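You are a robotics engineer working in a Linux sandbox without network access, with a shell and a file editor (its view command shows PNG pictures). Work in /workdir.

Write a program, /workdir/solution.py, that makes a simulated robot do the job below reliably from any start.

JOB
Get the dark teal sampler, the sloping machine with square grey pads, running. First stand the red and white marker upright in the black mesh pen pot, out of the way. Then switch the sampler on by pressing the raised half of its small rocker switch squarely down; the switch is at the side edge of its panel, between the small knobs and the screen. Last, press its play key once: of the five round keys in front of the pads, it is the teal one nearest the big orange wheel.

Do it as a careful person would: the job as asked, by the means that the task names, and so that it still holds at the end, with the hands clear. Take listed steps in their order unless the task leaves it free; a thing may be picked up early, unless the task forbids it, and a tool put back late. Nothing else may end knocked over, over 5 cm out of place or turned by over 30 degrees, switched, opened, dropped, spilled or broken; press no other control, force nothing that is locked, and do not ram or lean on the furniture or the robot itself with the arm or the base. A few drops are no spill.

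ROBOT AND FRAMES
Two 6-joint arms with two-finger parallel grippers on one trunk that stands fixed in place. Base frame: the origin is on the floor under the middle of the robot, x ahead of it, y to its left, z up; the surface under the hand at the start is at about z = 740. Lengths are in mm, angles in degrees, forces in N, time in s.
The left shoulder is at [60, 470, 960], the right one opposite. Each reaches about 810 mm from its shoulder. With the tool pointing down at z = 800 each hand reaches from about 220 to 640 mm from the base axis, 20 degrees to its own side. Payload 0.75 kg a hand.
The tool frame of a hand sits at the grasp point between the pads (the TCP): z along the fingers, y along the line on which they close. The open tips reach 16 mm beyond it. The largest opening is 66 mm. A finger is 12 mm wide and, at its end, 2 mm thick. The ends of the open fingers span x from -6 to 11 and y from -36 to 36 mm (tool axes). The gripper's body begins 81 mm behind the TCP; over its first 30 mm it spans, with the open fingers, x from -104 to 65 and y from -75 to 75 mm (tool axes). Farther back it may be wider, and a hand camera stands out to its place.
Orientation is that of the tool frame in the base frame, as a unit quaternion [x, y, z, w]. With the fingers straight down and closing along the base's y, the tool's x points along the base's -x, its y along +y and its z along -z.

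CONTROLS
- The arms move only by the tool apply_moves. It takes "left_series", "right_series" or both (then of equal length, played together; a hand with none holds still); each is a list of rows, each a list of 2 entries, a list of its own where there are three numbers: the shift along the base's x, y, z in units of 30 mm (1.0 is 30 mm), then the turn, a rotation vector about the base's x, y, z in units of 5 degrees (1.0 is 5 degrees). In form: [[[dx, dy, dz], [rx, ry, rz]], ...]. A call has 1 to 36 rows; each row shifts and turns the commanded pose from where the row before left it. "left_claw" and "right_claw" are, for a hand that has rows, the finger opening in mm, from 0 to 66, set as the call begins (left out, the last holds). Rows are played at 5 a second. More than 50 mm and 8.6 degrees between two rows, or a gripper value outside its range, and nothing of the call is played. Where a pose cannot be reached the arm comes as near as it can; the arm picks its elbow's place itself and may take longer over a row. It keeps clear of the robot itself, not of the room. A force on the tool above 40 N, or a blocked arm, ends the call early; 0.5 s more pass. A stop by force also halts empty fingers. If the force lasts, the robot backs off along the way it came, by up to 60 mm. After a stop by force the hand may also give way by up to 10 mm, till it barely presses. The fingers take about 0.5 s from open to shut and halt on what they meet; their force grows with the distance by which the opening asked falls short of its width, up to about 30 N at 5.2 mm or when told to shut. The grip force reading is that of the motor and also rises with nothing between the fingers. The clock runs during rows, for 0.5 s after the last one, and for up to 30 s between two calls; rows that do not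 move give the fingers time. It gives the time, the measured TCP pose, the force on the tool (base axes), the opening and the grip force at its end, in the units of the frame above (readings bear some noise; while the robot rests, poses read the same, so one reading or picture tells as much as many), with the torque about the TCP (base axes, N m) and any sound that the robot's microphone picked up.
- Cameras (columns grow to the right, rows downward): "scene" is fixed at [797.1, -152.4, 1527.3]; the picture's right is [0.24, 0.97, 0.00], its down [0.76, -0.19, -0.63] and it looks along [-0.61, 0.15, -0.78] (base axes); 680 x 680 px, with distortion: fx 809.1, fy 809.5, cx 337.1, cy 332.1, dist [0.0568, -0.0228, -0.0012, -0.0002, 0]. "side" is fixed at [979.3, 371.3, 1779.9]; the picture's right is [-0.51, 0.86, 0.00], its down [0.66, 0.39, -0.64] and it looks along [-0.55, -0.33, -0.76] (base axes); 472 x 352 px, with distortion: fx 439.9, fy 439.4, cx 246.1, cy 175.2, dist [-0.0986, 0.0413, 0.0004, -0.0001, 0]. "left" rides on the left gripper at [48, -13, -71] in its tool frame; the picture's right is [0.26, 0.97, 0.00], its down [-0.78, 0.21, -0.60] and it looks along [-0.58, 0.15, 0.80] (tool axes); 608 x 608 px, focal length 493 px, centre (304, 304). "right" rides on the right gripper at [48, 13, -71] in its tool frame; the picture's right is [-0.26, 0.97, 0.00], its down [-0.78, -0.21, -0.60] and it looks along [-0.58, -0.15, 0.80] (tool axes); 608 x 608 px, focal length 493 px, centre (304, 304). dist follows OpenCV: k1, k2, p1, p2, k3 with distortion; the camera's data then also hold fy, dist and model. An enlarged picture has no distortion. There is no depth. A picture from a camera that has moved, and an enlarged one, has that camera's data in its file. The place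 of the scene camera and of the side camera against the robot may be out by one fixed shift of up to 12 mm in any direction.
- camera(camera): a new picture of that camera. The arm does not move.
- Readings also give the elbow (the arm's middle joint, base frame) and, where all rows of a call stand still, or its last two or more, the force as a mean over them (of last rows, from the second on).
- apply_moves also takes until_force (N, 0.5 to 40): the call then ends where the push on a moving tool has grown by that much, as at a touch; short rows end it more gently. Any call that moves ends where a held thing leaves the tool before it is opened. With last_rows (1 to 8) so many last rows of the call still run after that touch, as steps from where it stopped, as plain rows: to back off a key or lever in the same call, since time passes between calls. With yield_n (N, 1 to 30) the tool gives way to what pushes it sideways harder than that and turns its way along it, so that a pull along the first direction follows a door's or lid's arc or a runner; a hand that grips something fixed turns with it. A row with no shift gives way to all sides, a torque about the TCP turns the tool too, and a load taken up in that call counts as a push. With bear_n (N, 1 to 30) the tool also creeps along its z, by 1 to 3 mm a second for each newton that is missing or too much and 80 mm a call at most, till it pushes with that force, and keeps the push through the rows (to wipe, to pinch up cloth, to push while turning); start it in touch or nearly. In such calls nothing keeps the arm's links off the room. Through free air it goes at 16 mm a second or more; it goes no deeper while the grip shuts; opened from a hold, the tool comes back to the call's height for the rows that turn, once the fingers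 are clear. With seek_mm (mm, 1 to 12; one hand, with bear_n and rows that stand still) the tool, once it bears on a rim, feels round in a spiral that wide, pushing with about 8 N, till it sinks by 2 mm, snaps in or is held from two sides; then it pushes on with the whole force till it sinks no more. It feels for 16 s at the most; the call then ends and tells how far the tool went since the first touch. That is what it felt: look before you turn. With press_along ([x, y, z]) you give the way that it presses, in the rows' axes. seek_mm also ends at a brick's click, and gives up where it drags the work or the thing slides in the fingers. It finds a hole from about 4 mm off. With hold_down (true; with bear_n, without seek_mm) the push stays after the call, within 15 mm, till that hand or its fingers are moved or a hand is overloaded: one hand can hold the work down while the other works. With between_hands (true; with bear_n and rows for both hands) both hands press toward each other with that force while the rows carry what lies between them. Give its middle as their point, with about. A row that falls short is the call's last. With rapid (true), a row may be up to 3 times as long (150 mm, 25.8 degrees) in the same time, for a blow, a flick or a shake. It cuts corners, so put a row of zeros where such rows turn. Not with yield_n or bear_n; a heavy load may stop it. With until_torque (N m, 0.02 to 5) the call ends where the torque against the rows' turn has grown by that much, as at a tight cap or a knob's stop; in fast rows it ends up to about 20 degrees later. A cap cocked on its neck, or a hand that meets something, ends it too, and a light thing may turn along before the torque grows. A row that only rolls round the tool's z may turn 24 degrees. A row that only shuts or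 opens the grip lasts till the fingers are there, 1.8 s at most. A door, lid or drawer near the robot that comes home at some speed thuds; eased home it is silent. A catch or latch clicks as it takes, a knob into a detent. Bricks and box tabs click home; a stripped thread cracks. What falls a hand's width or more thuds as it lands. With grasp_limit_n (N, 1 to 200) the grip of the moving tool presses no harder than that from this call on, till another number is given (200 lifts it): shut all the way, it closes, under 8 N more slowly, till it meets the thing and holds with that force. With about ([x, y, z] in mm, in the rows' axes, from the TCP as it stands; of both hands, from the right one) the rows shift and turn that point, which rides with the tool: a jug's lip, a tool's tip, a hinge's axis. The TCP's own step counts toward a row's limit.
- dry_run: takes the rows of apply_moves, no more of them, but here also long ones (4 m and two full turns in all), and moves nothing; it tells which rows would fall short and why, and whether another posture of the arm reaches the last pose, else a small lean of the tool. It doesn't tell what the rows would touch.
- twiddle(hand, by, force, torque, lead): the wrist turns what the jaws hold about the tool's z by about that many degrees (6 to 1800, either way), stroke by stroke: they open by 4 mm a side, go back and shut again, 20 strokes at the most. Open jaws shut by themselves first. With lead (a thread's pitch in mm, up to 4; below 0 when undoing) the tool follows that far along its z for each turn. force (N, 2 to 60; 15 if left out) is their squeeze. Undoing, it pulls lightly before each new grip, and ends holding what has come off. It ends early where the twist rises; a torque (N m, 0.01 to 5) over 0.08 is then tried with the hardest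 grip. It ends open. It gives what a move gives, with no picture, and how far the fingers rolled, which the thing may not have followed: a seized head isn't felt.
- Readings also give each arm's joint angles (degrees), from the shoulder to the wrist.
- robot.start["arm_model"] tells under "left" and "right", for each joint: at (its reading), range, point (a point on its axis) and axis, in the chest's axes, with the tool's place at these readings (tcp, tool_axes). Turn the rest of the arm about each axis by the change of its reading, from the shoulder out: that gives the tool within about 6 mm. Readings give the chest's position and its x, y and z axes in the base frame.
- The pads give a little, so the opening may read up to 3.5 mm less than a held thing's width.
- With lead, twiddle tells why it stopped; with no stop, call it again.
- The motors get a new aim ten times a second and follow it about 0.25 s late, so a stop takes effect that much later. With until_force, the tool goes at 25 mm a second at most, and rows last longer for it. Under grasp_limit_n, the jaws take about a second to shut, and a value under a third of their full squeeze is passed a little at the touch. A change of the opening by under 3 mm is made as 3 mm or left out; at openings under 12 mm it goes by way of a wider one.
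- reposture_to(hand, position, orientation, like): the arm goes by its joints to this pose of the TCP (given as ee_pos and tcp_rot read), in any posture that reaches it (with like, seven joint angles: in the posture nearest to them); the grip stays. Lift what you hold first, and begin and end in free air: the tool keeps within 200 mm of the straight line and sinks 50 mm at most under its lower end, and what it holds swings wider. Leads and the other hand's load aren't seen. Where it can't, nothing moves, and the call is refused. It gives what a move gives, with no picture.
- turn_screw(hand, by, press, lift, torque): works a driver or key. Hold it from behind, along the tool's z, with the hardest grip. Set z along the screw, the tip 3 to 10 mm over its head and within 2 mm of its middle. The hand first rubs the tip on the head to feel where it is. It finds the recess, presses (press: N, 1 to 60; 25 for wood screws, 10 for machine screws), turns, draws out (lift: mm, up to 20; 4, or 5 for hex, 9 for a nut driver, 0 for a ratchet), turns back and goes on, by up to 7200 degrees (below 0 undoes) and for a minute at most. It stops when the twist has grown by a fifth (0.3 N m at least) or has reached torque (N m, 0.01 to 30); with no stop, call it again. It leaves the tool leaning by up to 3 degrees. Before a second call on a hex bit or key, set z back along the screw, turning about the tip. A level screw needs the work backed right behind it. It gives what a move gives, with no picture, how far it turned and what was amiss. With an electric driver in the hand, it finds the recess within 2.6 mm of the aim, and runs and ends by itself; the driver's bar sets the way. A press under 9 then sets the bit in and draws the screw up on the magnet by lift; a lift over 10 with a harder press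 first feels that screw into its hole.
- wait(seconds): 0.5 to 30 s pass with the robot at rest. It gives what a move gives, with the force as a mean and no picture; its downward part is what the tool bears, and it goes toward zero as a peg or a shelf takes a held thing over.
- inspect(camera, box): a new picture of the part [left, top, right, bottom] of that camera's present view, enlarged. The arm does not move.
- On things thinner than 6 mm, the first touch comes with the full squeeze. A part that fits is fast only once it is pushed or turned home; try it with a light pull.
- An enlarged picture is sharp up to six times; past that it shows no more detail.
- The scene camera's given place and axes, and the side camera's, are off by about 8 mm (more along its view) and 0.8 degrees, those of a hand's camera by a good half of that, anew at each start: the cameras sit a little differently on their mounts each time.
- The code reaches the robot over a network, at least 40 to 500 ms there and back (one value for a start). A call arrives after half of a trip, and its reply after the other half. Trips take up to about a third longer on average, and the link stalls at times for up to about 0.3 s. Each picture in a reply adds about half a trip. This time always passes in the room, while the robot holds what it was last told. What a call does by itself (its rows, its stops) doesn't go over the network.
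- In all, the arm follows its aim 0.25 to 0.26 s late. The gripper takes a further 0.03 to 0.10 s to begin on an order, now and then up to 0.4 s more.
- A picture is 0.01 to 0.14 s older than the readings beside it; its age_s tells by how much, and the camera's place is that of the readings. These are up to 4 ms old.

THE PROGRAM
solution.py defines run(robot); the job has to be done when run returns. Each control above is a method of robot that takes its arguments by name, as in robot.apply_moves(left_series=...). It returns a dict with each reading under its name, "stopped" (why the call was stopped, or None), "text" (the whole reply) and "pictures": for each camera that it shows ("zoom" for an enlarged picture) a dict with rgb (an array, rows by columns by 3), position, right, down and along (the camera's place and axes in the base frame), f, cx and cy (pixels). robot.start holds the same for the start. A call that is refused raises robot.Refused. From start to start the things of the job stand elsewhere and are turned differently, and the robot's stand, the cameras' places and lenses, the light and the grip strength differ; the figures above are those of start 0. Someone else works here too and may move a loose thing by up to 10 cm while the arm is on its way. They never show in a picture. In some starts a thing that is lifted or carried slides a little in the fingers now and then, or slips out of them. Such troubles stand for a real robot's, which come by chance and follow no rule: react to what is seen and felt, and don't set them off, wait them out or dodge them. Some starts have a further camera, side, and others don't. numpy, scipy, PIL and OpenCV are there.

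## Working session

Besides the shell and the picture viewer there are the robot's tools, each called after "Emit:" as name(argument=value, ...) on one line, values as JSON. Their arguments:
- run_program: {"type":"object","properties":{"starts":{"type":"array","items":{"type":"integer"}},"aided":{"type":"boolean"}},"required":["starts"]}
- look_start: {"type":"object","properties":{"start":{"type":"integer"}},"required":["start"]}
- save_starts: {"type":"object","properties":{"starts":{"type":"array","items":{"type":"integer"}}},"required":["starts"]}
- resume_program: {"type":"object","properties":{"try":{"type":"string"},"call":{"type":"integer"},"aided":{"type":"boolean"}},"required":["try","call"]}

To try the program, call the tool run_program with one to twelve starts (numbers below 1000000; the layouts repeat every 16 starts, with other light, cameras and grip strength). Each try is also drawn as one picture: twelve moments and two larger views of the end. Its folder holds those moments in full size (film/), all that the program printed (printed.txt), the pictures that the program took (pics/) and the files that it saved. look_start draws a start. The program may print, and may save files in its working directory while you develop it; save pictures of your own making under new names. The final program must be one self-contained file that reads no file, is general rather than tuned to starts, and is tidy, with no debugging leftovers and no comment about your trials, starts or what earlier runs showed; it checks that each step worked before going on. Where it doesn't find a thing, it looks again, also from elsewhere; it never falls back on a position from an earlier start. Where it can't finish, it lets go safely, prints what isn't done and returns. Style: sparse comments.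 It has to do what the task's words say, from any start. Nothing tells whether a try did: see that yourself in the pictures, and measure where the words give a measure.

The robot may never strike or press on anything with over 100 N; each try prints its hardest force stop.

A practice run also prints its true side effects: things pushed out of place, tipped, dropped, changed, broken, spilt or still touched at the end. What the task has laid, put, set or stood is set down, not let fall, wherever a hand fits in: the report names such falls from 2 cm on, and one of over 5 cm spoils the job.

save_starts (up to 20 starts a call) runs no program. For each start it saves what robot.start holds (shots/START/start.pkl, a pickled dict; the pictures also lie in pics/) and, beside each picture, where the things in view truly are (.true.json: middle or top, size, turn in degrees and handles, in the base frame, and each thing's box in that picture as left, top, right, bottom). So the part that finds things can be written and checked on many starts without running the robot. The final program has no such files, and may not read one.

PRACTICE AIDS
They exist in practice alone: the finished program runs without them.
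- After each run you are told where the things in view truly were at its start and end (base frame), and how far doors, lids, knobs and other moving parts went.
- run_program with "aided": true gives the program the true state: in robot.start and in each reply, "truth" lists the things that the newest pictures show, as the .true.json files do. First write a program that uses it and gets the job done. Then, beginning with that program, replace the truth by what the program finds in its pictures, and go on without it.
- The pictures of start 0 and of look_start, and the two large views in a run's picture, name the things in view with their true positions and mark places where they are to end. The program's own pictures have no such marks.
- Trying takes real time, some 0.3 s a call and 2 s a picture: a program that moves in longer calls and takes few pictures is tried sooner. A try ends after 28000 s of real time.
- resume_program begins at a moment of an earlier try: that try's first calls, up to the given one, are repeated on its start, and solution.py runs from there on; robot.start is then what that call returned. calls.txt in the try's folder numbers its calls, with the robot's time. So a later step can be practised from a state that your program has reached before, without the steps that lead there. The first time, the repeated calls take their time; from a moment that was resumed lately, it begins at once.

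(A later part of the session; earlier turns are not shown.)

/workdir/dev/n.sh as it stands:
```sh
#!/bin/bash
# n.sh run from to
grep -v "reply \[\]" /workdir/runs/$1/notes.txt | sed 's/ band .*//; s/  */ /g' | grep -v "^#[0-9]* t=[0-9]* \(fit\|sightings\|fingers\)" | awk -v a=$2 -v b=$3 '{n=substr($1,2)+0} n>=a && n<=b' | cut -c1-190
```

```bash
cd /workdir; for s in 201 204; do echo == $s; n=$(grep LOST runs/043_start$s/notes.txt | head -1 | sed 's/^#\([0-9]*\).*/\1/'); dev/n.sh 043_start$s $((n-7)) $((n+10)); done
```

```text
== 201
#18 t=62 travel l [49.3 31.8 85.2 32.7 52.3 87.3] at [337.2 18.3 871.3] miss [ 0.4 1.5 -1.7]
#20 t=66 travel l [ 21.9 0.4 111.7 31.5 58.8 86. ] at [380.6 245.8 972.2] miss [ 0.7 0.5 -0.3]
#21 t=66 find_pot [355. 223. 740.5] 0.81 m [253. 185. 749.]/-110 p [368. 230. 789.]/-116
#22 t=70 travel l [ 39.5 -4.2 125.8 35.2 52.1 77.4] at [257.3 190.8 932.7] miss [0.9 0.8 0.2]
#23 t=70 find_marker [240.1 179. 749.5] m [253. 185. 749.]/-110 p [368. 230. 789.]/-116
#23 t=70 pick plan left 97 [228.3 136.8 761.3] held [-105. 0. 39. 26. 0. 6.] lean 21
#23 t=70 pick plan right 335 [228.3 136.8 761.3] held [-105. 0. 39. 26. 0. 6.] lean 21
#23 t=70 pick plan left 97 [228.3 136.8 761.3] held [-105. 0. 39. 26. 0. 6.] lean 21
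#24 t=76 travel l [ 61.6 37.9 85.1 2.3 81.9 126.7] at [242.4 113.2 816.7] miss [ 0. -2.5 1.1]
#25 t=76 MARK -0.04 [383.4 542.4 749.5] ax [-37. -93. -0.] moved [390.6 390.6] m [269. 97. 749.]/-108 p [368. 230. 789.]/-116
#25 t=76 LOST follow_marker
#27 t=80 line l [242.4 115.6 815.6] miss [-1.3 0.4 -0.5] [-0.1 0.1 -0.3] F [0.6, -3.9, 3.2] op 42.1 el 86
#28 t=86 travel l [ 39.4 -6.3 128. 35.3 52.4 76.7] at [246.8 199.4 931.1] miss [-0.5 1.5 -1.9]
#29 t=86 find_marker False m [269. 97. 749.]/-108 p [368. 230. 789.]/-116
#30 t=93 travel l [ 62.2 15. 79.1 1.8 110.9 4.2] at [ 217.1 157.9 1033. ] miss [-0.6 0.3 0.8]
#31 t=93 find_marker [255.2 90. 749.5] m [269. 97. 749.]/-108 p [368. 230. 789.]/-116
#31 t=93 pick plan left 51 [245.6 47.3 761.3] held [-105. 0. 39. 26. -0. 6.] lean 21
#31 t=93 pick plan right 68 [245.1 45.6 761.6] held [-101. 0. 53. 25. -0. 4.] lean 21
#31 t=93 pick plan left 51 [245.6 47.3 761.3] held [-105. 0. 39. 26. -0. 6.] lean 21
#32 t=101 travel l [ 63.8 55.6 50.5 4.5 98.5 132.3] at [259.2 26.3 812.6] miss [-1.5 -0.6 -3.1]
#33 t=101 MARK 0.83 [257.6 92. 749.8] ax [-31. -95. 0.] moved [2.9 3.4] m [269. 97. 749.]/-108 p [368. 230. 789.]/-116
#34 t=104 line l [253.9 41.6 781.2] miss [-0.7 -0.9 3.6] [-0.6 -0.2 0.1] F [11.9, -24.2, -6.4] op 42.1 el 60
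#35 t=104 MARK 0.83 [257.9 92.1 749.9] ax [-31. -95. 0.] moved [0.4 0.5] m [269. 97. 749.]/-108 p [368. 230. 789.]/-116
== 204
#19 t=54 travel l [ 56.3 -1.3 111.5 -22.2 75.9 -100.8] at [297.4 245.7 971.5] miss [ 0.2 -0.1 -1. ]
#20 t=54 find_pot [280. 269. 739.7] 0.80 m [324. 140. 749.]/63 p [283. 266. 789.]/-171
#21 t=58 travel l [ 66.3 9.5 108.4 -33.5 53.9 -122.4] at [306.4 129.6 933.5] miss [-1.4 3.5 1.6]
#22 t=58 find_marker [318.7 142.9 748.7] m [324. 140. 749.]/63 p [283. 266. 789.]/-171
#22 t=58 pick plan left 20 [298.7 103.9 758. ] held [ 25. -0. 0. -101. -0. 49.] lean -0
#22 t=58 pick plan right 265 [298.7 103.9 758. ] held [ 25. -0. 0. -101. -0. 49.] lean -0
#22 t=58 pick plan left 20 [298.7 103.9 758. ] held [ 25. -0. 0. -101. -0. 49.] lean -0
#24 t=71 travel l [ 66.4 38.7 82.8 -16.9 72.9 136.2] at [288.5 86.6 812.3] miss [-0.3 1.8 -1.7]
#25 t=71 MARK -0.04 [517.7 530.2 748.7] ax [46. 89. -0.] moved [435.4 435.4] m [386. 156. 749.]/49 p [283. 266. 789.]/-171
#25 t=71 LOST follow_marker
#27 t=74 line l [288.9 84.8 814. ] miss [-0.4 1.7 -1.7] [ 0.3 -0. -0. ] F [-4.0, 8.6, -3.3] op 42.1 el 83
#28 t=78 travel l [ 36.8 6.1 113. 34. 52.6 82.1] at [324.8 164.6 933.8] miss [1.7 2.5 1.6]
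#29 t=78 find_marker [379.9 159.3 748.7] m [386. 156. 749.]/49 p [283. 266. 789.]/-171
#29 t=78 pick plan left 20 [351.4 126. 758. ] held [ 25. 0. 0. -101. 0. 49.] lean -0
#29 t=78 pick plan right 268 [350.6 125. 758.1] held [ 24. 0. -2. -95. 0. 61.] lean -0
#29 t=78 pick plan left 20 [351.4 126. 758. ] held [ 25. 0. 0. -101. 0. 49.] lean -0
#30 t=84 travel l [ 60.9 36.2 87.5 -21.6 65.5 120.9] at [336.2 112.2 812.4] miss [-1.2 2.5 -1.5]
#31 t=84 MARK 0.84 [382.1 160.9 749.2] ax [65. 76. 0.] moved [2.7 2.8] m [386. 156. 749.]/49 p [283. 266. 789.]/-171
#32 t=86 line l [348.4 121.6 778.5] miss [-2.5 1.5 -1.7] [ 0. 0.1 -0.1] F [1.4, -4.6, 4.4] op 42.1 el 90
#33 t=88 line l [348.4 121.6 778.5] miss [ 0.5 -0.1 -1.3] [-0. -0.1 0.1] F [-9.8, 14.2, 3.4] op 42.1 el 89
#34 t=88 MARK 0.87 [382.3 160.7 749.4] ax [65. 76. 1.] moved [0.2 0.6] m [386. 156. 749.]/49 p [283. 266. 789.]/-171
#35 t=90 line l [353.7 127.4 758. ] miss [ 1.3 -2.6 1. ] [-0.1 -0.2 0. ] F [0.9, -4.9, 8.5] op 42.1 el 89
```

Emit:
run_program(starts=[212,213,214,215,216,217,218,219,220,221,222,223], aided=true)

```text
start 212: the program ran to its end; ended at 148 s after 60 calls; force stops 0; side effects: none; picture: runs/044_start212/film.png
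truly, at the start (base frame, mm): marker pen middle [288.0, -66.0, 749.0], turned 31.0 degrees; pen pot top [512.0, -55.0, 744.0], turned 41.0 degrees; sampler power switch middle [484.0, -389.0, 822.0], turned to -12.0 degrees (shut -12.0, open 12.0); sampler play key middle [296.0, -502.0, 807.0], slid to -0.0 (shut 0.0, open 2.0); looper track four key middle [577.0, -573.0, 993.0], slid to -0.0 (shut 0.0, open 2.0); sampler volume knob middle [415.0, -404.0, 823.0], turned to 135.0 degrees (shut 0.0, open 270.0); sampler attack slider middle [397.0, -434.0, 820.0], slid to 8.0 (shut 0.0, open 50.0); sampler decay slider middle [384.0, -457.0, 819.0], slid to 4.0 (shut 0.0, open 50.0); sampler record gain knob middle [428.0, -369.0, 823.0], turned to 135.0 degrees (shut 0.0, open 270.0); sampler tempo wheel middle [363.0, -363.0, 814.0], turned to 90.0 degrees (shut 0.0, open 270.0); sampler tune knob middle [462.0, -421.0, 828.0], turned to 135.0 degrees (shut 0.0, open 270.0); sampler loop key middle [357.0, -406.0, 808.0], slid to -0.0 (shut 0.0, open 2.0); sampler filter slider middle [400.0, -491.0, 822.0], slid to 30.0 (shut 0.0, open 50.0); sampler song key middle [350.0, -427.0, 808.0], slid to -0.0 (shut 0.0, open 2.0); sampler trim key middle [342.0, -447.0, 808.0], slid to -0.0 (shut 0.0, open 2.0); sampler bar key middle [333.0, -397.0, 806.0], slid to -0.0 (shut 0.0, open 2.0)
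truly, at the end (base frame, mm): marker pen middle [509.0, -53.0, 811.0], turned -17.0 degrees; pen pot top [512.0, -55.0, 744.0], turned 41.0 degrees; sampler power switch middle [485.0, -390.0, 823.0], turned to 12.0 degrees (shut -12.0, open 12.0); sampler play key middle [296.0, -502.0, 807.0], slid to -0.0 (shut 0.0, open 2.0); sampler decay slider middle [384.0, -457.0, 819.0], slid to 4.0 (shut 0.0, open 50.0); sampler filter slider middle [400.0, -491.0, 822.0], slid to 30.0 (shut 0.0, open 50.0); sampler attack slider middle [397.0, -434.0, 820.0], slid to 8.0 (shut 0.0, open 50.0); sampler load key middle [334.0, -468.0, 808.0], slid to -0.0 (shut 0.0, open 2.0); sampler trim key middle [342.0, -447.0, 808.0], slid to -0.0 (shut 0.0, open 2.0); sampler song key middle [350.0, -427.0, 808.0], slid to -0.0 (shut 0.0, open 2.0); sampler pad one middle [342.0, -519.0, 812.0], slid to -0.0 (shut 0.0, open 2.0); sampler undo key middle [310.0, -459.0, 806.0], slid to -0.0 (shut 0.0, open 2.0); sampler tap key middle [318.0, -438.0, 806.0], slid to -0.0 (shut 0.0, open 2.0); sampler volume knob middle [415.0, -404.0, 823.0], turned to 135.0 degrees (shut 0.0, open 270.0); sampler step key middle [325.0, -418.0, 806.0], slid to -0.0 (shut 0.0, open 2.0); sampler loop key middle [357.0, -406.0, 808.0], slid to -0.0 (shut 0.0, open 2.0)
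truly, parts that move: sampler power switch turns from -12 (shut) to 12 (open) degrees: -12 at the start, -12 to 12 on the way, 12 at the end; sampler play key slides from 0 (shut) to 2 (open) mm: -0 at the start, -0 to 2 on the way, -0 at the end; looper track four key slides from 0 (shut) to 2 (open) mm: -0 at the start, -0 to -0 on the way, -0 at the end; sampler volume knob turns from 0 (shut) to 270 (open) degrees: 135 at the start, 135 to 135 on the way, 135 at the end; sampler attack slider slides from 0 (shut) to 50 (open) mm: 8 at the start, 8 to 8 on the way, 8 at the end; sampler decay slider slides from 0 (shut) to 50 (open) mm: 4 at the start, 4 to 4 on the way, 4 at the end; sampler record gain knob turns from 0 (shut) to 270 (open) degrees: 135 at the start, 135 to 135 on the way, 135 at the end; sampler tempo wheel turns from 0 (shut) to 270 (open) degrees: 90 at the start, 90 to 90 on the way, 90 at the end
press r 7 clicks 1
press r 5 clicks 1
The play key clicked once.
Done: the marker stands in the pot, the sampler is on and its play key was pressed.
calls 61 pics 18 cpu 10

start 213: the program ran to its end; ended at 221 s after 87 calls; force stops 0; side effects: none; picture: runs/044_start213/film.png
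truly, at the start (base frame, mm): marker pen middle [281.0, 127.0, 749.0], turned -51.0 degrees; pen pot top [401.0, 235.0, 744.0], turned 38.0 degrees; sampler power switch middle [618.0, 17.0, 822.0], turned to -12.0 degrees (shut -12.0, open 12.0); sampler play key middle [564.0, -196.0, 807.0], slid to -0.0 (shut 0.0, open 2.0); pen pot middle [401.0, 235.0, 789.0], turned 38.0 degrees; drinking glass middle [516.0, 236.0, 799.0], turned -90.0 degrees; sampler tempo wheel middle [514.0, -50.0, 814.0], turned to 90.0 degrees (shut 0.0, open 270.0); sampler bar key middle [516.0, -96.0, 806.0], slid to -0.0 (shut 0.0, open 2.0); sampler step key middle [525.0, -116.0, 806.0], slid to -0.0 (shut 0.0, open 2.0); sampler tap key middle [535.0, -135.0, 806.0], slid to -0.0 (shut 0.0, open 2.0); sampler loop key middle [540.0, -85.0, 808.0], slid to -0.0 (shut 0.0, open 2.0); computer mouse scroll wheel middle [392.0, 371.0, 767.0], turned to -0.0 degrees (shut 0.0, open 360.0); sampler song key middle [549.0, -105.0, 808.0], slid to -0.0 (shut 0.0, open 2.0); sampler undo key middle [544.0, -155.0, 806.0], slid to -0.0 (shut 0.0, open 2.0); computer mouse middle [365.0, 369.0, 761.0], turned -92.0 degrees; sampler trim key middle [558.0, -125.0, 808.0], slid to -0.0 (shut 0.0, open 2.0)
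truly, at the end (base frame, mm): marker pen middle [403.0, 256.0, 812.0], turned 82.0 degrees; pen pot top [401.0, 235.0, 744.0], turned 38.0 degrees; sampler power switch middle [618.0, 17.0, 823.0], turned to 12.0 degrees (shut -12.0, open 12.0); sampler play key middle [564.0, -196.0, 807.0], slid to -0.0 (shut 0.0, open 2.0); computer mouse scroll wheel middle [392.0, 371.0, 767.0], turned to -0.0 degrees (shut 0.0, open 360.0); computer mouse middle [365.0, 369.0, 761.0], turned -92.0 degrees; computer keyboard up key middle [337.0, 589.0, 748.0], slid to -0.0 (shut 0.0, open 2.0); computer keyboard right key middle [316.0, 585.0, 747.0], slid to -0.0 (shut 0.0, open 2.0); computer keyboard enter key middle [356.0, 604.0, 750.0], slid to -0.0 (shut 0.0, open 2.0); charging pad middle [462.0, 450.0, 745.0], turned -90.0 degrees; computer keyboard slash key middle [333.0, 610.0, 748.0], slid to -0.0 (shut 0.0, open 2.0); computer keyboard down key middle [312.0, 606.0, 747.0], slid to -0.0 (shut 0.0, open 2.0); computer keyboard left key middle [308.0, 627.0, 747.0], slid to -0.0 (shut 0.0, open 2.0); pen pot middle [401.0, 235.0, 789.0], turned 38.0 degrees; pad controller pad eleven middle [518.0, -604.0, 762.0], slid to -0.0 (shut 0.0, open 2.0); drinking glass middle [516.0, 236.0, 799.0], turned -90.0 degrees
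truly, parts that move: sampler power switch turns from -12 (shut) to 12 (open) degrees: -12 at the start, -12 to 12 on the way, 12 at the end; sampler play key slides from 0 (shut) to 2 (open) mm: -0 at the start, -0 to 2 on the way, -0 at the end; sampler tempo wheel turns from 0 (shut) to 270 (open) degrees: 90 at the start, 90 to 90 on the way, 90 at the end; sampler bar key slides from 0 (shut) to 2 (open) mm: -0 at the start, -0 to -0 on the way, -0 at the end; sampler step key slides from 0 (shut) to 2 (open) mm: -0 at the start, -0 to -0 on the way, -0 at the end; sampler tap key slides from 0 (shut) to 2 (open) mm: -0 at the start, -0 to -0 on the way, -0 at the end; sampler loop key slides from 0 (shut) to 2 (open) mm: -0 at the start, -0 to -0 on the way, -0 at the end; computer mouse scroll wheel turns from 0 (shut) to 360 (open) degrees: -0 at the start, -0 to -0 on the way, -0 at the end
lost in follow_marker
press l 7 clicks 1
press r 5 clicks 1
The play key clicked once.
Done: the marker stands in the pot, the sampler is on and its play key was pressed.
calls 88 pics 25 cpu 19

start 214: the program ran to its end; ended at 239 s after 91 calls; force stops 0; side effects: none; picture: runs/044_start214/film.png
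truly, at the start (base frame, mm): marker pen middle [303.0, 91.0, 749.0], turned 87.0 degrees; pen pot top [238.0, 241.0, 744.0], turned -136.0 degrees; sampler power switch middle [568.0, 17.0, 822.0], turned to -12.0 degrees (shut -12.0, open 12.0); sampler play key middle [514.0, -196.0, 807.0], slid to -0.0 (shut 0.0, open 2.0); sampler tempo wheel middle [464.0, -50.0, 814.0], turned to 90.0 degrees (shut 0.0, open 270.0); sampler bar key middle [466.0, -96.0, 806.0], slid to -0.0 (shut 0.0, open 2.0); sampler step key middle [475.0, -116.0, 806.0], slid to -0.0 (shut 0.0, open 2.0); sampler tap key middle [485.0, -136.0, 806.0], slid to -0.0 (shut 0.0, open 2.0); sampler loop key middle [489.0, -85.0, 808.0], slid to -0.0 (shut 0.0, open 2.0); sampler song key middle [499.0, -105.0, 808.0], slid to -0.0 (shut 0.0, open 2.0); sampler undo key middle [494.0, -155.0, 806.0], slid to -0.0 (shut 0.0, open 2.0); sampler trim key middle [508.0, -125.0, 808.0], slid to -0.0 (shut 0.0, open 2.0); pen pot middle [238.0, 241.0, 789.0], turned -136.0 degrees; sampler load key middle [517.0, -145.0, 808.0], slid to -0.0 (shut 0.0, open 2.0); drinking glass middle [466.0, 236.0, 799.0], turned -90.0 degrees; sampler record gain knob middle [513.0, -9.0, 823.0], turned to 135.0 degrees (shut 0.0, open 270.0)
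truly, at the end (base frame, mm): marker pen middle [239.0, 241.0, 811.0], turned 85.0 degrees; pen pot top [238.0, 241.0, 744.0], turned -136.0 degrees; sampler power switch middle [569.0, 17.0, 823.0], turned to 12.0 degrees (shut -12.0, open 12.0); sampler play key middle [514.0, -196.0, 807.0], slid to -0.0 (shut 0.0, open 2.0); computer mouse scroll wheel middle [342.0, 370.0, 767.0], turned to -0.0 degrees (shut 0.0, open 360.0); computer mouse middle [315.0, 369.0, 761.0], turned -92.0 degrees; charging pad middle [412.0, 450.0, 745.0], turned -90.0 degrees; computer keyboard close bracket key middle [328.0, 597.0, 751.0], slid to -0.0 (shut 0.0, open 2.0); computer keyboard delete key middle [349.0, 601.0, 753.0], slid to -0.0 (shut 0.0, open 2.0); computer keyboard up key middle [287.0, 589.0, 748.0], slid to -0.0 (shut 0.0, open 2.0); computer keyboard enter key middle [306.0, 604.0, 750.0], slid to -0.0 (shut 0.0, open 2.0); computer keyboard right key middle [266.0, 585.0, 747.0], slid to -0.0 (shut 0.0, open 2.0); computer keyboard open bracket key middle [324.0, 618.0, 751.0], slid to -0.0 (shut 0.0, open 2.0); pen pot middle [238.0, 241.0, 789.0], turned -136.0 degrees; midi keyboard middle d key middle [576.0, 428.0, 794.0], turned to -0.0 degrees (shut 0.0, open 3.0); computer keyboard minus key middle [345.0, 622.0, 753.0], slid to -0.0 (shut 0.0, open 2.0)
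truly, parts that move: sampler power switch turns from -12 (shut) to 12 (open) degrees: -12 at the start, -12 to 12 on the way, 12 at the end; sampler play key slides from 0 (shut) to 2 (open) mm: -0 at the start, -0 to 2 on the way, -0 at the end; sampler tempo wheel turns from 0 (shut) to 270 (open) degrees: 90 at the start, 90 to 90 on the way, 90 at the end; sampler bar key slides from 0 (shut) to 2 (open) mm: -0 at the start, -0 to -0 on the way, -0 at the end; sampler step key slides from 0 (shut) to 2 (open) mm: -0 at the start, -0 to -0 on the way, -0 at the end; sampler tap key slides from 0 (shut) to 2 (open) mm: -0 at the start, -0 to -0 on the way, -0 at the end; sampler loop key slides from 0 (shut) to 2 (open) mm: -0 at the start, -0 to -0 on the way, -0 at the end; sampler song key slides from 0 (shut) to 2 (open) mm: -0 at the start, -0 to -0 on the way, -0 at the end
press l 7 clicks 1
press r 5 clicks 1
The play key clicked once.
Done: the marker stands in the pot, the sampler is on and its play key was pressed.
calls 92 pics 30 cpu 18

start 215: the program ran to its end; ended at 269 s after 96 calls; force stops 1, the hardest at 40 N; side effects: none; picture: runs/044_start215/film.png
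truly, at the start (base frame, mm): marker pen middle [354.0, 106.0, 749.0], turned 163.0 degrees; sampler power switch middle [618.0, -33.0, 822.0], turned to -12.0 degrees (shut -12.0, open 12.0); sampler play key middle [564.0, -246.0, 807.0], slid to -0.0 (shut 0.0, open 2.0); sampler tempo wheel middle [514.0, -100.0, 814.0], turned to 90.0 degrees (shut 0.0, open 270.0); sampler bar key middle [516.0, -146.0, 806.0], slid to -0.0 (shut 0.0, open 2.0); pen pot middle [246.0, 290.0, 789.0], turned 100.0 degrees; sampler step key middle [525.0, -166.0, 806.0], slid to -0.0 (shut 0.0, open 2.0); sampler loop key middle [540.0, -135.0, 808.0], slid to -0.0 (shut 0.0, open 2.0); drinking glass middle [516.0, 186.0, 799.0], turned -90.0 degrees; sampler tap key middle [535.0, -185.0, 806.0], slid to -0.0 (shut 0.0, open 2.0); sampler song key middle [549.0, -155.0, 808.0], slid to -0.0 (shut 0.0, open 2.0); sampler undo key middle [544.0, -205.0, 806.0], slid to -0.0 (shut 0.0, open 2.0); sampler record gain knob middle [563.0, -58.0, 823.0], turned to 135.0 degrees (shut 0.0, open 270.0); sampler trim key middle [558.0, -175.0, 808.0], slid to -0.0 (shut 0.0, open 2.0); computer mouse scroll wheel middle [392.0, 321.0, 767.0], turned to -0.0 degrees (shut 0.0, open 360.0); sampler volume knob middle [579.0, -92.0, 823.0], turned to 135.0 degrees (shut 0.0, open 270.0)
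truly, at the end (base frame, mm): marker pen middle [244.0, 291.0, 811.0], turned -175.0 degrees; pen pot top [246.0, 290.0, 744.0], turned 100.0 degrees; sampler power switch middle [618.0, -33.0, 823.0], turned to 12.0 degrees (shut -12.0, open 12.0); sampler play key middle [564.0, -246.0, 807.0], slid to -0.0 (shut 0.0, open 2.0); computer mouse scroll wheel middle [392.0, 321.0, 767.0], turned to -0.0 degrees (shut 0.0, open 360.0); computer keyboard up key middle [337.0, 539.0, 748.0], slid to -0.0 (shut 0.0, open 2.0); computer keyboard right key middle [316.0, 535.0, 747.0], slid to -0.0 (shut 0.0, open 2.0); pen pot middle [246.0, 290.0, 789.0], turned 100.0 degrees; computer keyboard close bracket key middle [378.0, 547.0, 751.0], slid to -0.0 (shut 0.0, open 2.0); computer keyboard enter key middle [356.0, 554.0, 750.0], slid to -0.0 (shut 0.0, open 2.0); computer mouse middle [365.0, 319.0, 761.0], turned -92.0 degrees; computer keyboard slash key middle [333.0, 560.0, 748.0], slid to -0.0 (shut 0.0, open 2.0); computer keyboard delete key middle [399.0, 551.0, 753.0], slid to -0.0 (shut 0.0, open 2.0); computer keyboard down key middle [312.0, 556.0, 747.0], slid to -0.0 (shut 0.0, open 2.0); computer keyboard open bracket key middle [374.0, 568.0, 751.0], slid to -0.0 (shut 0.0, open 2.0); computer keyboard minus key middle [395.0, 572.0, 753.0], slid to -0.0 (shut 0.0, open 2.0)
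truly, parts that move: sampler power switch turns from -12 (shut) to 12 (open) degrees: -12 at the start, -12 to 12 on the way, 12 at the end; sampler play key slides from 0 (shut) to 2 (open) mm: -0 at the start, -0 to 2 on the way, -0 at the end; sampler tempo wheel turns from 0 (shut) to 270 (open) degrees: 90 at the start, 90 to 90 on the way, 90 at the end; sampler bar key slides from 0 (shut) to 2 (open) mm: -0 at the start, -0 to -0 on the way, -0 at the end; sampler step key slides from 0 (shut) to 2 (open) mm: -0 at the start, -0 to -0 on the way, -0 at the end; sampler loop key slides from 0 (shut) to 2 (open) mm: -0 at the start, -0 to -0 on the way, -0 at the end; sampler tap key slides from 0 (shut) to 2 (open) mm: -0 at the start, -0 to -0 on the way, -0 at the end; sampler song key slides from 0 (shut) to 2 (open) mm: -0 at the start, -0 to -0 on the way, -0 at the end
lost in pick
press r 7 clicks 1
press r 5 clicks 1
The play key clicked once.
Done: the marker stands in the pot, the sampler is on and its play key was pressed.
calls 97 pics 31 cpu 21

start 216: the program ran to its end; ended at 212 s after 77 calls; force stops 0; side effects: none; picture: runs/044_start216/film.png
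truly, at the start (base frame, mm): marker pen middle [231.0, 61.0, 749.0], turned 93.0 degrees; pen pot top [278.0, 234.0, 744.0], turned 121.0 degrees; sampler power switch middle [568.0, 17.0, 822.0], turned to -12.0 degrees (shut -12.0, open 12.0); sampler play key middle [514.0, -196.0, 807.0], slid to -0.0 (shut 0.0, open 2.0); drinking glass middle [466.0, 236.0, 799.0], turned -90.0 degrees; pen pot middle [278.0, 234.0, 789.0], turned 121.0 degrees; computer mouse scroll wheel middle [342.0, 371.0, 767.0], turned to -0.0 degrees (shut 0.0, open 360.0); computer mouse middle [315.0, 369.0, 761.0], turned -92.0 degrees; midi keyboard high d key middle [576.0, 263.0, 794.0], turned to -0.0 degrees (shut 0.0, open 3.0); midi keyboard high g key middle [581.0, 193.0, 794.0], turned to -0.0 degrees (shut 0.0, open 3.0); midi keyboard high a key middle [581.0, 169.0, 794.0], turned to -0.0 degrees (shut 0.0, open 3.0); midi keyboard high f key middle [587.0, 218.0, 794.0], turned to -0.0 degrees (shut 0.0, open 3.0); midi keyboard high e key middle [588.0, 238.0, 794.0], turned to -0.0 degrees (shut 0.0, open 3.0); sampler tempo wheel middle [464.0, -50.0, 814.0], turned to 90.0 degrees (shut 0.0, open 270.0); sampler bar key middle [466.0, -96.0, 806.0], slid to -0.0 (shut 0.0, open 2.0); midi keyboard high c key middle [588.0, 288.0, 794.0], turned to -0.0 degrees (shut 0.0, open 3.0)
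truly, at the end (base frame, mm): marker pen middle [281.0, 254.0, 812.0], turned -104.0 degrees; sampler power switch middle [568.0, 17.0, 823.0], turned to 12.0 degrees (shut -12.0, open 12.0); sampler play key middle [514.0, -196.0, 807.0], slid to -0.0 (shut 0.0, open 2.0); computer mouse scroll wheel middle [342.0, 371.0, 767.0], turned to -0.0 degrees (shut 0.0, open 360.0); computer mouse middle [315.0, 369.0, 761.0], turned -92.0 degrees; charging pad middle [412.0, 450.0, 745.0], turned -90.0 degrees; pen pot middle [278.0, 233.0, 789.0], turned 121.0 degrees; computer keyboard close bracket key middle [328.0, 597.0, 751.0], slid to -0.0 (shut 0.0, open 2.0); computer keyboard up key middle [287.0, 589.0, 748.0], slid to -0.0 (shut 0.0, open 2.0); computer keyboard right key middle [266.0, 585.0, 747.0], slid to -0.0 (shut 0.0, open 2.0); computer keyboard enter key middle [306.0, 604.0, 750.0], slid to -0.0 (shut 0.0, open 2.0); pad controller pad eleven middle [468.0, -604.0, 762.0], slid to -0.0 (shut 0.0, open 2.0); computer keyboard open bracket key middle [324.0, 618.0, 751.0], slid to -0.0 (shut 0.0, open 2.0); drinking glass middle [466.0, 236.0, 799.0], turned -90.0 degrees; computer keyboard minus key middle [345.0, 622.0, 753.0], slid to -0.0 (shut 0.0, open 2.0); computer keyboard slash key middle [283.0, 610.0, 748.0], slid to -0.0 (shut 0.0, open 2.0)
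truly, parts that move: sampler power switch turns from -12 (shut) to 12 (open) degrees: -12 at the start, -12 to 12 on the way, 12 at the end; sampler play key slides from 0 (shut) to 2 (open) mm: -0 at the start, -0 to 2 on the way, -0 at the end; computer mouse scroll wheel turns from 0 (shut) to 360 (open) degrees: -0 at the start, -0 to -0 on the way, -0 at the end; midi keyboard high d key turns from 0 (shut) to 3 (open) degrees: -0 at the start, -0 to -0 on the way, -0 at the end; midi keyboard high g key turns from 0 (shut) to 3 (open) degrees: -0 at the start, -0 to -0 on the way, -0 at the end; midi keyboard high a key turns from 0 (shut) to 3 (open) degrees: -0 at the start, -0 to -0 on the way, -0 at the end; midi keyboard high f key turns from 0 (shut) to 3 (open) degrees: -0 at the start, -0 to -0 on the way, -0 at the end; midi keyboard high e key turns from 0 (shut) to 3 (open) degrees: -0 at the start, -0 to -0 on the way, -0 at the end
press l 7 clicks 1
press r 5 clicks 1
The play key clicked once.
Done: the marker stands in the pot, the sampler is on and its play key was pressed.
calls 78 pics 23 cpu 17

start 217: the program ran to its end; ended at 230 s after 76 calls; force stops 0; side effects: none; picture: runs/044_start217/film.png
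truly, at the start (base frame, mm): marker pen middle [253.0, 185.0, 749.0], turned -111.0 degrees; pen pot top [368.0, 230.0, 744.0], turned -116.0 degrees; sampler power switch middle [618.0, 67.0, 822.0], turned to -12.0 degrees (shut -12.0, open 12.0); sampler play key middle [564.0, -146.0, 807.0], slid to -0.0 (shut 0.0, open 2.0); pen pot middle [368.0, 230.0, 789.0], turned -116.0 degrees; sampler tempo wheel middle [514.0, 0.0, 814.0], turned to 90.0 degrees (shut 0.0, open 270.0); sampler bar key middle [516.0, -46.0, 806.0], slid to -0.0 (shut 0.0, open 2.0); sampler step key middle [525.0, -66.0, 806.0], slid to -0.0 (shut 0.0, open 2.0); sampler tap key middle [535.0, -86.0, 806.0], slid to -0.0 (shut 0.0, open 2.0); sampler loop key middle [539.0, -35.0, 808.0], slid to -0.0 (shut 0.0, open 2.0); sampler song key middle [549.0, -55.0, 808.0], slid to -0.0 (shut 0.0, open 2.0); sampler undo key middle [544.0, -106.0, 806.0], slid to -0.0 (shut 0.0, open 2.0); drinking glass middle [516.0, 286.0, 799.0], turned -90.0 degrees; sampler trim key middle [558.0, -75.0, 808.0], slid to -0.0 (shut 0.0, open 2.0); sampler record gain knob middle [563.0, 41.0, 823.0], turned to 135.0 degrees (shut 0.0, open 270.0); sampler load key middle [567.0, -95.0, 808.0], slid to -0.0 (shut 0.0, open 2.0)
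truly, at the end (base frame, mm): marker pen middle [368.0, 227.0, 805.0], turned -113.0 degrees; pen pot top [369.0, 232.0, 744.0], turned -115.0 degrees; sampler power switch middle [619.0, 67.0, 823.0], turned to 12.0 degrees (shut -12.0, open 12.0); sampler play key middle [564.0, -146.0, 807.0], slid to -0.0 (shut 0.0, open 2.0); computer mouse scroll wheel middle [392.0, 420.0, 767.0], turned to -0.0 degrees (shut 0.0, open 360.0); computer mouse middle [365.0, 419.0, 761.0], turned -92.0 degrees; charging pad middle [462.0, 500.0, 745.0], turned -90.0 degrees; pen pot middle [369.0, 232.0, 789.0], turned -115.0 degrees; drinking glass middle [516.0, 286.0, 799.0], turned -90.0 degrees; pad controller pad eleven middle [518.0, -554.0, 762.0], slid to -0.0 (shut 0.0, open 2.0); computer keyboard right key middle [316.0, 635.0, 747.0], slid to -0.0 (shut 0.0, open 2.0); computer keyboard up key middle [337.0, 639.0, 748.0], slid to -0.0 (shut 0.0, open 2.0); computer keyboard close bracket key middle [378.0, 647.0, 751.0], slid to -0.0 (shut 0.0, open 2.0); computer keyboard enter key middle [356.0, 654.0, 750.0], slid to -0.0 (shut 0.0, open 2.0); computer keyboard delete key middle [399.0, 651.0, 753.0], slid to -0.0 (shut 0.0, open 2.0); computer keyboard down key middle [312.0, 656.0, 747.0], slid to -0.0 (shut 0.0, open 2.0)
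truly, parts that move: sampler power switch turns from -12 (shut) to 12 (open) degrees: -12 at the start, -12 to 12 on the way, 12 at the end; sampler play key slides from 0 (shut) to 2 (open) mm: -0 at the start, -0 to 2 on the way, -0 at the end; sampler tempo wheel turns from 0 (shut) to 270 (open) degrees: 90 at the start, 90 to 90 on the way, 90 at the end; sampler bar key slides from 0 (shut) to 2 (open) mm: -0 at the start, -0 to -0 on the way, -0 at the end; sampler step key slides from 0 (shut) to 2 (open) mm: -0 at the start, -0 to -0 on the way, -0 at the end; sampler tap key slides from 0 (shut) to 2 (open) mm: -0 at the start, -0 to -0 on the way, -0 at the end; sampler loop key slides from 0 (shut) to 2 (open) mm: -0 at the start, -0 to -0 on the way, -0 at the end; sampler song key slides from 0 (shut) to 2 (open) mm: -0 at the start, -0 to -0 on the way, -0 at the end
press l 7 clicks 1
press r 5 clicks 1
The play key clicked once.
Done: the marker stands in the pot, the sampler is on and its play key was pressed.
calls 77 pics 22 cpu 14

start 218: the program ran to its end; ended at 263 s after 91 calls; force stops 0; side effects: none; picture: runs/044_start218/film.png
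truly, at the start (base frame, mm): marker pen middle [278.0, 63.0, 749.0], turned 19.0 degrees; pen pot top [235.0, 211.0, 744.0], turned 51.0 degrees; sampler power switch middle [568.0, -33.0, 822.0], turned to -12.0 degrees (shut -12.0, open 12.0); sampler play key middle [514.0, -246.0, 807.0], slid to -0.0 (shut 0.0, open 2.0); drinking glass middle [466.0, 186.0, 799.0], turned -90.0 degrees; pen pot middle [235.0, 211.0, 789.0], turned 51.0 degrees; sampler tempo wheel middle [464.0, -100.0, 814.0], turned to 90.0 degrees (shut 0.0, open 270.0); sampler record gain knob middle [513.0, -58.0, 823.0], turned to 135.0 degrees (shut 0.0, open 270.0); sampler bar key middle [466.0, -146.0, 806.0], slid to -0.0 (shut 0.0, open 2.0); sampler step key middle [475.0, -166.0, 806.0], slid to -0.0 (shut 0.0, open 2.0); sampler loop key middle [490.0, -135.0, 808.0], slid to -0.0 (shut 0.0, open 2.0); midi keyboard high a key middle [581.0, 119.0, 794.0], turned to -0.0 degrees (shut 0.0, open 3.0); computer mouse scroll wheel middle [342.0, 321.0, 767.0], turned to -0.0 degrees (shut 0.0, open 360.0); midi keyboard high g key middle [581.0, 143.0, 794.0], turned to -0.0 degrees (shut 0.0, open 3.0); sampler tap key middle [485.0, -185.0, 806.0], slid to -0.0 (shut 0.0, open 2.0); midi keyboard high b key middle [587.0, 94.0, 794.0], turned to -0.0 degrees (shut 0.0, open 3.0)
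truly, at the end (base frame, mm): marker pen middle [214.0, 207.0, 812.0], turned -169.0 degrees; pen pot top [235.0, 211.0, 744.0], turned 52.0 degrees; sampler power switch middle [568.0, -33.0, 823.0], turned to 12.0 degrees (shut -12.0, open 12.0); sampler play key middle [514.0, -246.0, 807.0], slid to -0.0 (shut 0.0, open 2.0); computer mouse scroll wheel middle [342.0, 321.0, 767.0], turned to -0.0 degrees (shut 0.0, open 360.0); computer keyboard enter key middle [306.0, 554.0, 750.0], slid to -0.0 (shut 0.0, open 2.0); charging pad middle [412.0, 400.0, 745.0], turned -90.0 degrees; computer mouse middle [315.0, 319.0, 761.0], turned -92.0 degrees; sampler save key middle [564.0, -355.0, 807.0], slid to -0.0 (shut 0.0, open 2.0); sampler record key middle [548.0, -318.0, 807.0], slid to -0.0 (shut 0.0, open 2.0); sampler erase key middle [581.0, -391.0, 807.0], slid to -0.0 (shut 0.0, open 2.0); sampler stop key middle [531.0, -282.0, 807.0], slid to -0.0 (shut 0.0, open 2.0); midi keyboard tenor a key middle [581.0, 448.0, 794.0], turned to -0.0 degrees (shut 0.0, open 3.0); midi keyboard tenor g key middle [581.0, 472.0, 794.0], turned to -0.0 degrees (shut 0.0, open 3.0); midi keyboard middle d key middle [576.0, 378.0, 794.0], turned to -0.0 degrees (shut 0.0, open 3.0); midi keyboard tenor b key middle [587.0, 423.0, 794.0], turned to -0.0 degrees (shut 0.0, open 3.0)
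truly, parts that move: sampler power switch turns from -12 (shut) to 12 (open) degrees: -12 at the start, -12 to 12 on the way, 12 at the end; sampler play key slides from 0 (shut) to 2 (open) mm: -0 at the start, -0 to 2 on the way, -0 at the end; sampler tempo wheel turns from 0 (shut) to 270 (open) degrees: 90 at the start, 90 to 90 on the way, 90 at the end; sampler record gain knob turns from 0 (shut) to 270 (open) degrees: 135 at the start, 135 to 135 on the way, 135 at the end; sampler bar key slides from 0 (shut) to 2 (open) mm: -0 at the start, -0 to -0 on the way, -0 at the end; sampler step key slides from 0 (shut) to 2 (open) mm: -0 at the start, -0 to -0 on the way, -0 at the end; sampler loop key slides from 0 (shut) to 2 (open) mm: -0 at the start, -0 to -0 on the way, -0 at the end; midi keyboard high a key turns from 0 (shut) to 3 (open) degrees: -0 at the start, -0 to -0 on the way, -0 at the end
lost in check_hold
press r 7 clicks 1
press r 5 clicks 1
The play key clicked once.
Done: the marker stands in the pot, the sampler is on and its play key was pressed.
calls 92 pics 29 cpu 22

start 219: the program ran to its end; ended at 225 s after 79 calls; force stops 0; side effects: none; picture: runs/044_start219/film.png
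truly, at the start (base frame, mm): marker pen middle [325.0, 118.0, 749.0], turned -151.0 degrees; pen pot top [398.0, 262.0, 744.0], turned -150.0 degrees; sampler power switch middle [618.0, 17.0, 822.0], turned to -12.0 degrees (shut -12.0, open 12.0); sampler play key middle [564.0, -196.0, 807.0], slid to -0.0 (shut 0.0, open 2.0); pen pot middle [398.0, 262.0, 789.0], turned -150.0 degrees; drinking glass middle [516.0, 236.0, 799.0], turned -90.0 degrees; computer mouse scroll wheel middle [392.0, 371.0, 767.0], turned to -0.0 degrees (shut 0.0, open 360.0); computer mouse middle [365.0, 369.0, 761.0], turned -92.0 degrees; sampler tempo wheel middle [514.0, -50.0, 814.0], turned to 90.0 degrees (shut 0.0, open 270.0); sampler bar key middle [516.0, -96.0, 806.0], slid to -0.0 (shut 0.0, open 2.0); sampler step key middle [525.0, -116.0, 806.0], slid to -0.0 (shut 0.0, open 2.0); midi keyboard high d key middle [626.0, 263.0, 794.0], turned to -0.0 degrees (shut 0.0, open 3.0); sampler tap key middle [535.0, -135.0, 806.0], slid to -0.0 (shut 0.0, open 2.0); midi keyboard high g key middle [631.0, 193.0, 794.0], turned to -0.0 degrees (shut 0.0, open 3.0); sampler loop key middle [540.0, -85.0, 808.0], slid to -0.0 (shut 0.0, open 2.0); midi keyboard high a key middle [631.0, 169.0, 794.0], turned to -0.0 degrees (shut 0.0, open 3.0)
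truly, at the end (base frame, mm): marker pen middle [410.0, 277.0, 811.0], turned 60.0 degrees; pen pot top [398.0, 262.0, 744.0], turned -150.0 degrees; sampler power switch middle [618.0, 17.0, 823.0], turned to 12.0 degrees (shut -12.0, open 12.0); sampler play key middle [564.0, -196.0, 807.0], slid to -0.0 (shut 0.0, open 2.0); computer mouse scroll wheel middle [392.0, 371.0, 767.0], turned to -0.0 degrees (shut 0.0, open 360.0); computer mouse middle [365.0, 369.0, 761.0], turned -92.0 degrees; charging pad middle [462.0, 450.0, 745.0], turned -90.0 degrees; computer keyboard enter key middle [356.0, 604.0, 750.0], slid to -0.0 (shut 0.0, open 2.0); pen pot middle [398.0, 262.0, 789.0], turned -150.0 degrees; pad controller pad eleven middle [518.0, -604.0, 762.0], slid to -0.0 (shut 0.0, open 2.0); drinking glass middle [516.0, 236.0, 799.0], turned -90.0 degrees; midi keyboard middle d key middle [626.0, 428.0, 794.0], turned to -0.0 degrees (shut 0.0, open 3.0); sampler save key middle [614.0, -305.0, 807.0], slid to -0.0 (shut 0.0, open 2.0); midi keyboard tenor a key middle [631.0, 498.0, 794.0], turned to -0.0 degrees (shut 0.0, open 3.0); sampler erase key middle [631.0, -341.0, 807.0], slid to -0.0 (shut 0.0, open 2.0); sampler record key middle [598.0, -268.0, 807.0], slid to -0.0 (shut 0.0, open 2.0)
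truly, parts that move: sampler power switch turns from -12 (shut) to 12 (open) degrees: -12 at the start, -12 to 12 on the way, 12 at the end; sampler play key slides from 0 (shut) to 2 (open) mm: -0 at the start, -0 to 2 on the way, -0 at the end; computer mouse scroll wheel turns from 0 (shut) to 360 (open) degrees: -0 at the start, -0 to -0 on the way, -0 at the end; sampler tempo wheel turns from 0 (shut) to 270 (open) degrees: 90 at the start, 90 to 90 on the way, 90 at the end; sampler bar key slides from 0 (shut) to 2 (open) mm: -0 at the start, -0 to -0 on the way, -0 at the end; sampler step key slides from 0 (shut) to 2 (open) mm: -0 at the start, -0 to -0 on the way, -0 at the end; midi keyboard high d key turns from 0 (shut) to 3 (open) degrees: -0 at the start, -0 to -0 on the way, -0 at the end; sampler tap key slides from 0 (shut) to 2 (open) mm: -0 at the start, -0 to -0 on the way, -0 at the end
press l 7 clicks 1
press r 5 clicks 1
The play key clicked once.
Done: the marker stands in the pot, the sampler is on and its play key was pressed.
calls 80 pics 23 cpu 17

start 220: the program ran to its end; ended at 192 s after 73 calls; force stops 0; side effects: none; picture: runs/044_start220/film.png
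truly, at the start (base frame, mm): marker pen middle [324.0, 140.0, 749.0], turned 63.0 degrees; pen pot top [283.0, 266.0, 744.0], turned -171.0 degrees; sampler power switch middle [618.0, 67.0, 822.0], turned to -12.0 degrees (shut -12.0, open 12.0); sampler play key middle [564.0, -146.0, 807.0], slid to -0.0 (shut 0.0, open 2.0); pen pot middle [283.0, 266.0, 789.0], turned -171.0 degrees; drinking glass middle [516.0, 286.0, 799.0], turned -90.0 degrees; sampler tempo wheel middle [514.0, 0.0, 814.0], turned to 90.0 degrees (shut 0.0, open 270.0); sampler record gain knob middle [563.0, 41.0, 823.0], turned to 135.0 degrees (shut 0.0, open 270.0); sampler bar key middle [516.0, -46.0, 806.0], slid to -0.0 (shut 0.0, open 2.0); sampler step key middle [525.0, -66.0, 806.0], slid to -0.0 (shut 0.0, open 2.0); sampler tap key middle [535.0, -86.0, 806.0], slid to -0.0 (shut 0.0, open 2.0); sampler loop key middle [539.0, -35.0, 808.0], slid to -0.0 (shut 0.0, open 2.0); sampler volume knob middle [579.0, 8.0, 823.0], turned to 135.0 degrees (shut 0.0, open 270.0); computer mouse scroll wheel middle [392.0, 420.0, 767.0], turned to -0.0 degrees (shut 0.0, open 360.0); computer mouse middle [365.0, 419.0, 761.0], turned -92.0 degrees; sampler song key middle [549.0, -55.0, 808.0], slid to -0.0 (shut 0.0, open 2.0)
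truly, at the end (base frame, mm): marker pen middle [282.0, 264.0, 811.0], turned 78.0 degrees; pen pot top [283.0, 266.0, 744.0], turned -171.0 degrees; sampler power switch middle [619.0, 67.0, 823.0], turned to 12.0 degrees (shut -12.0, open 12.0); sampler play key middle [564.0, -146.0, 807.0], slid to -0.0 (shut 0.0, open 2.0); computer mouse middle [365.0, 419.0, 761.0], turned -92.0 degrees; pen pot middle [283.0, 266.0, 789.0], turned -171.0 degrees; charging pad middle [462.0, 500.0, 745.0], turned -90.0 degrees; drinking glass middle [516.0, 286.0, 799.0], turned -90.0 degrees; pad controller pad eleven middle [518.0, -554.0, 762.0], slid to -0.0 (shut 0.0, open 2.0); computer keyboard enter key middle [356.0, 654.0, 750.0], slid to -0.0 (shut 0.0, open 2.0); pad controller pad twelve middle [568.0, -554.0, 762.0], slid to -0.0 (shut 0.0, open 2.0); midi keyboard middle d key middle [626.0, 478.0, 794.0], turned to -0.0 degrees (shut 0.0, open 3.0); pad controller pad six middle [543.0, -600.0, 762.0], slid to -0.0 (shut 0.0, open 2.0); midi keyboard middle g key middle [631.0, 407.0, 794.0], turned to -0.0 degrees (shut 0.0, open 3.0); midi keyboard middle a key middle [631.0, 384.0, 794.0], turned to -0.0 degrees (shut 0.0, open 3.0); midi keyboard middle f key middle [637.0, 432.0, 794.0], turned to -0.0 degrees (shut 0.0, open 3.0)
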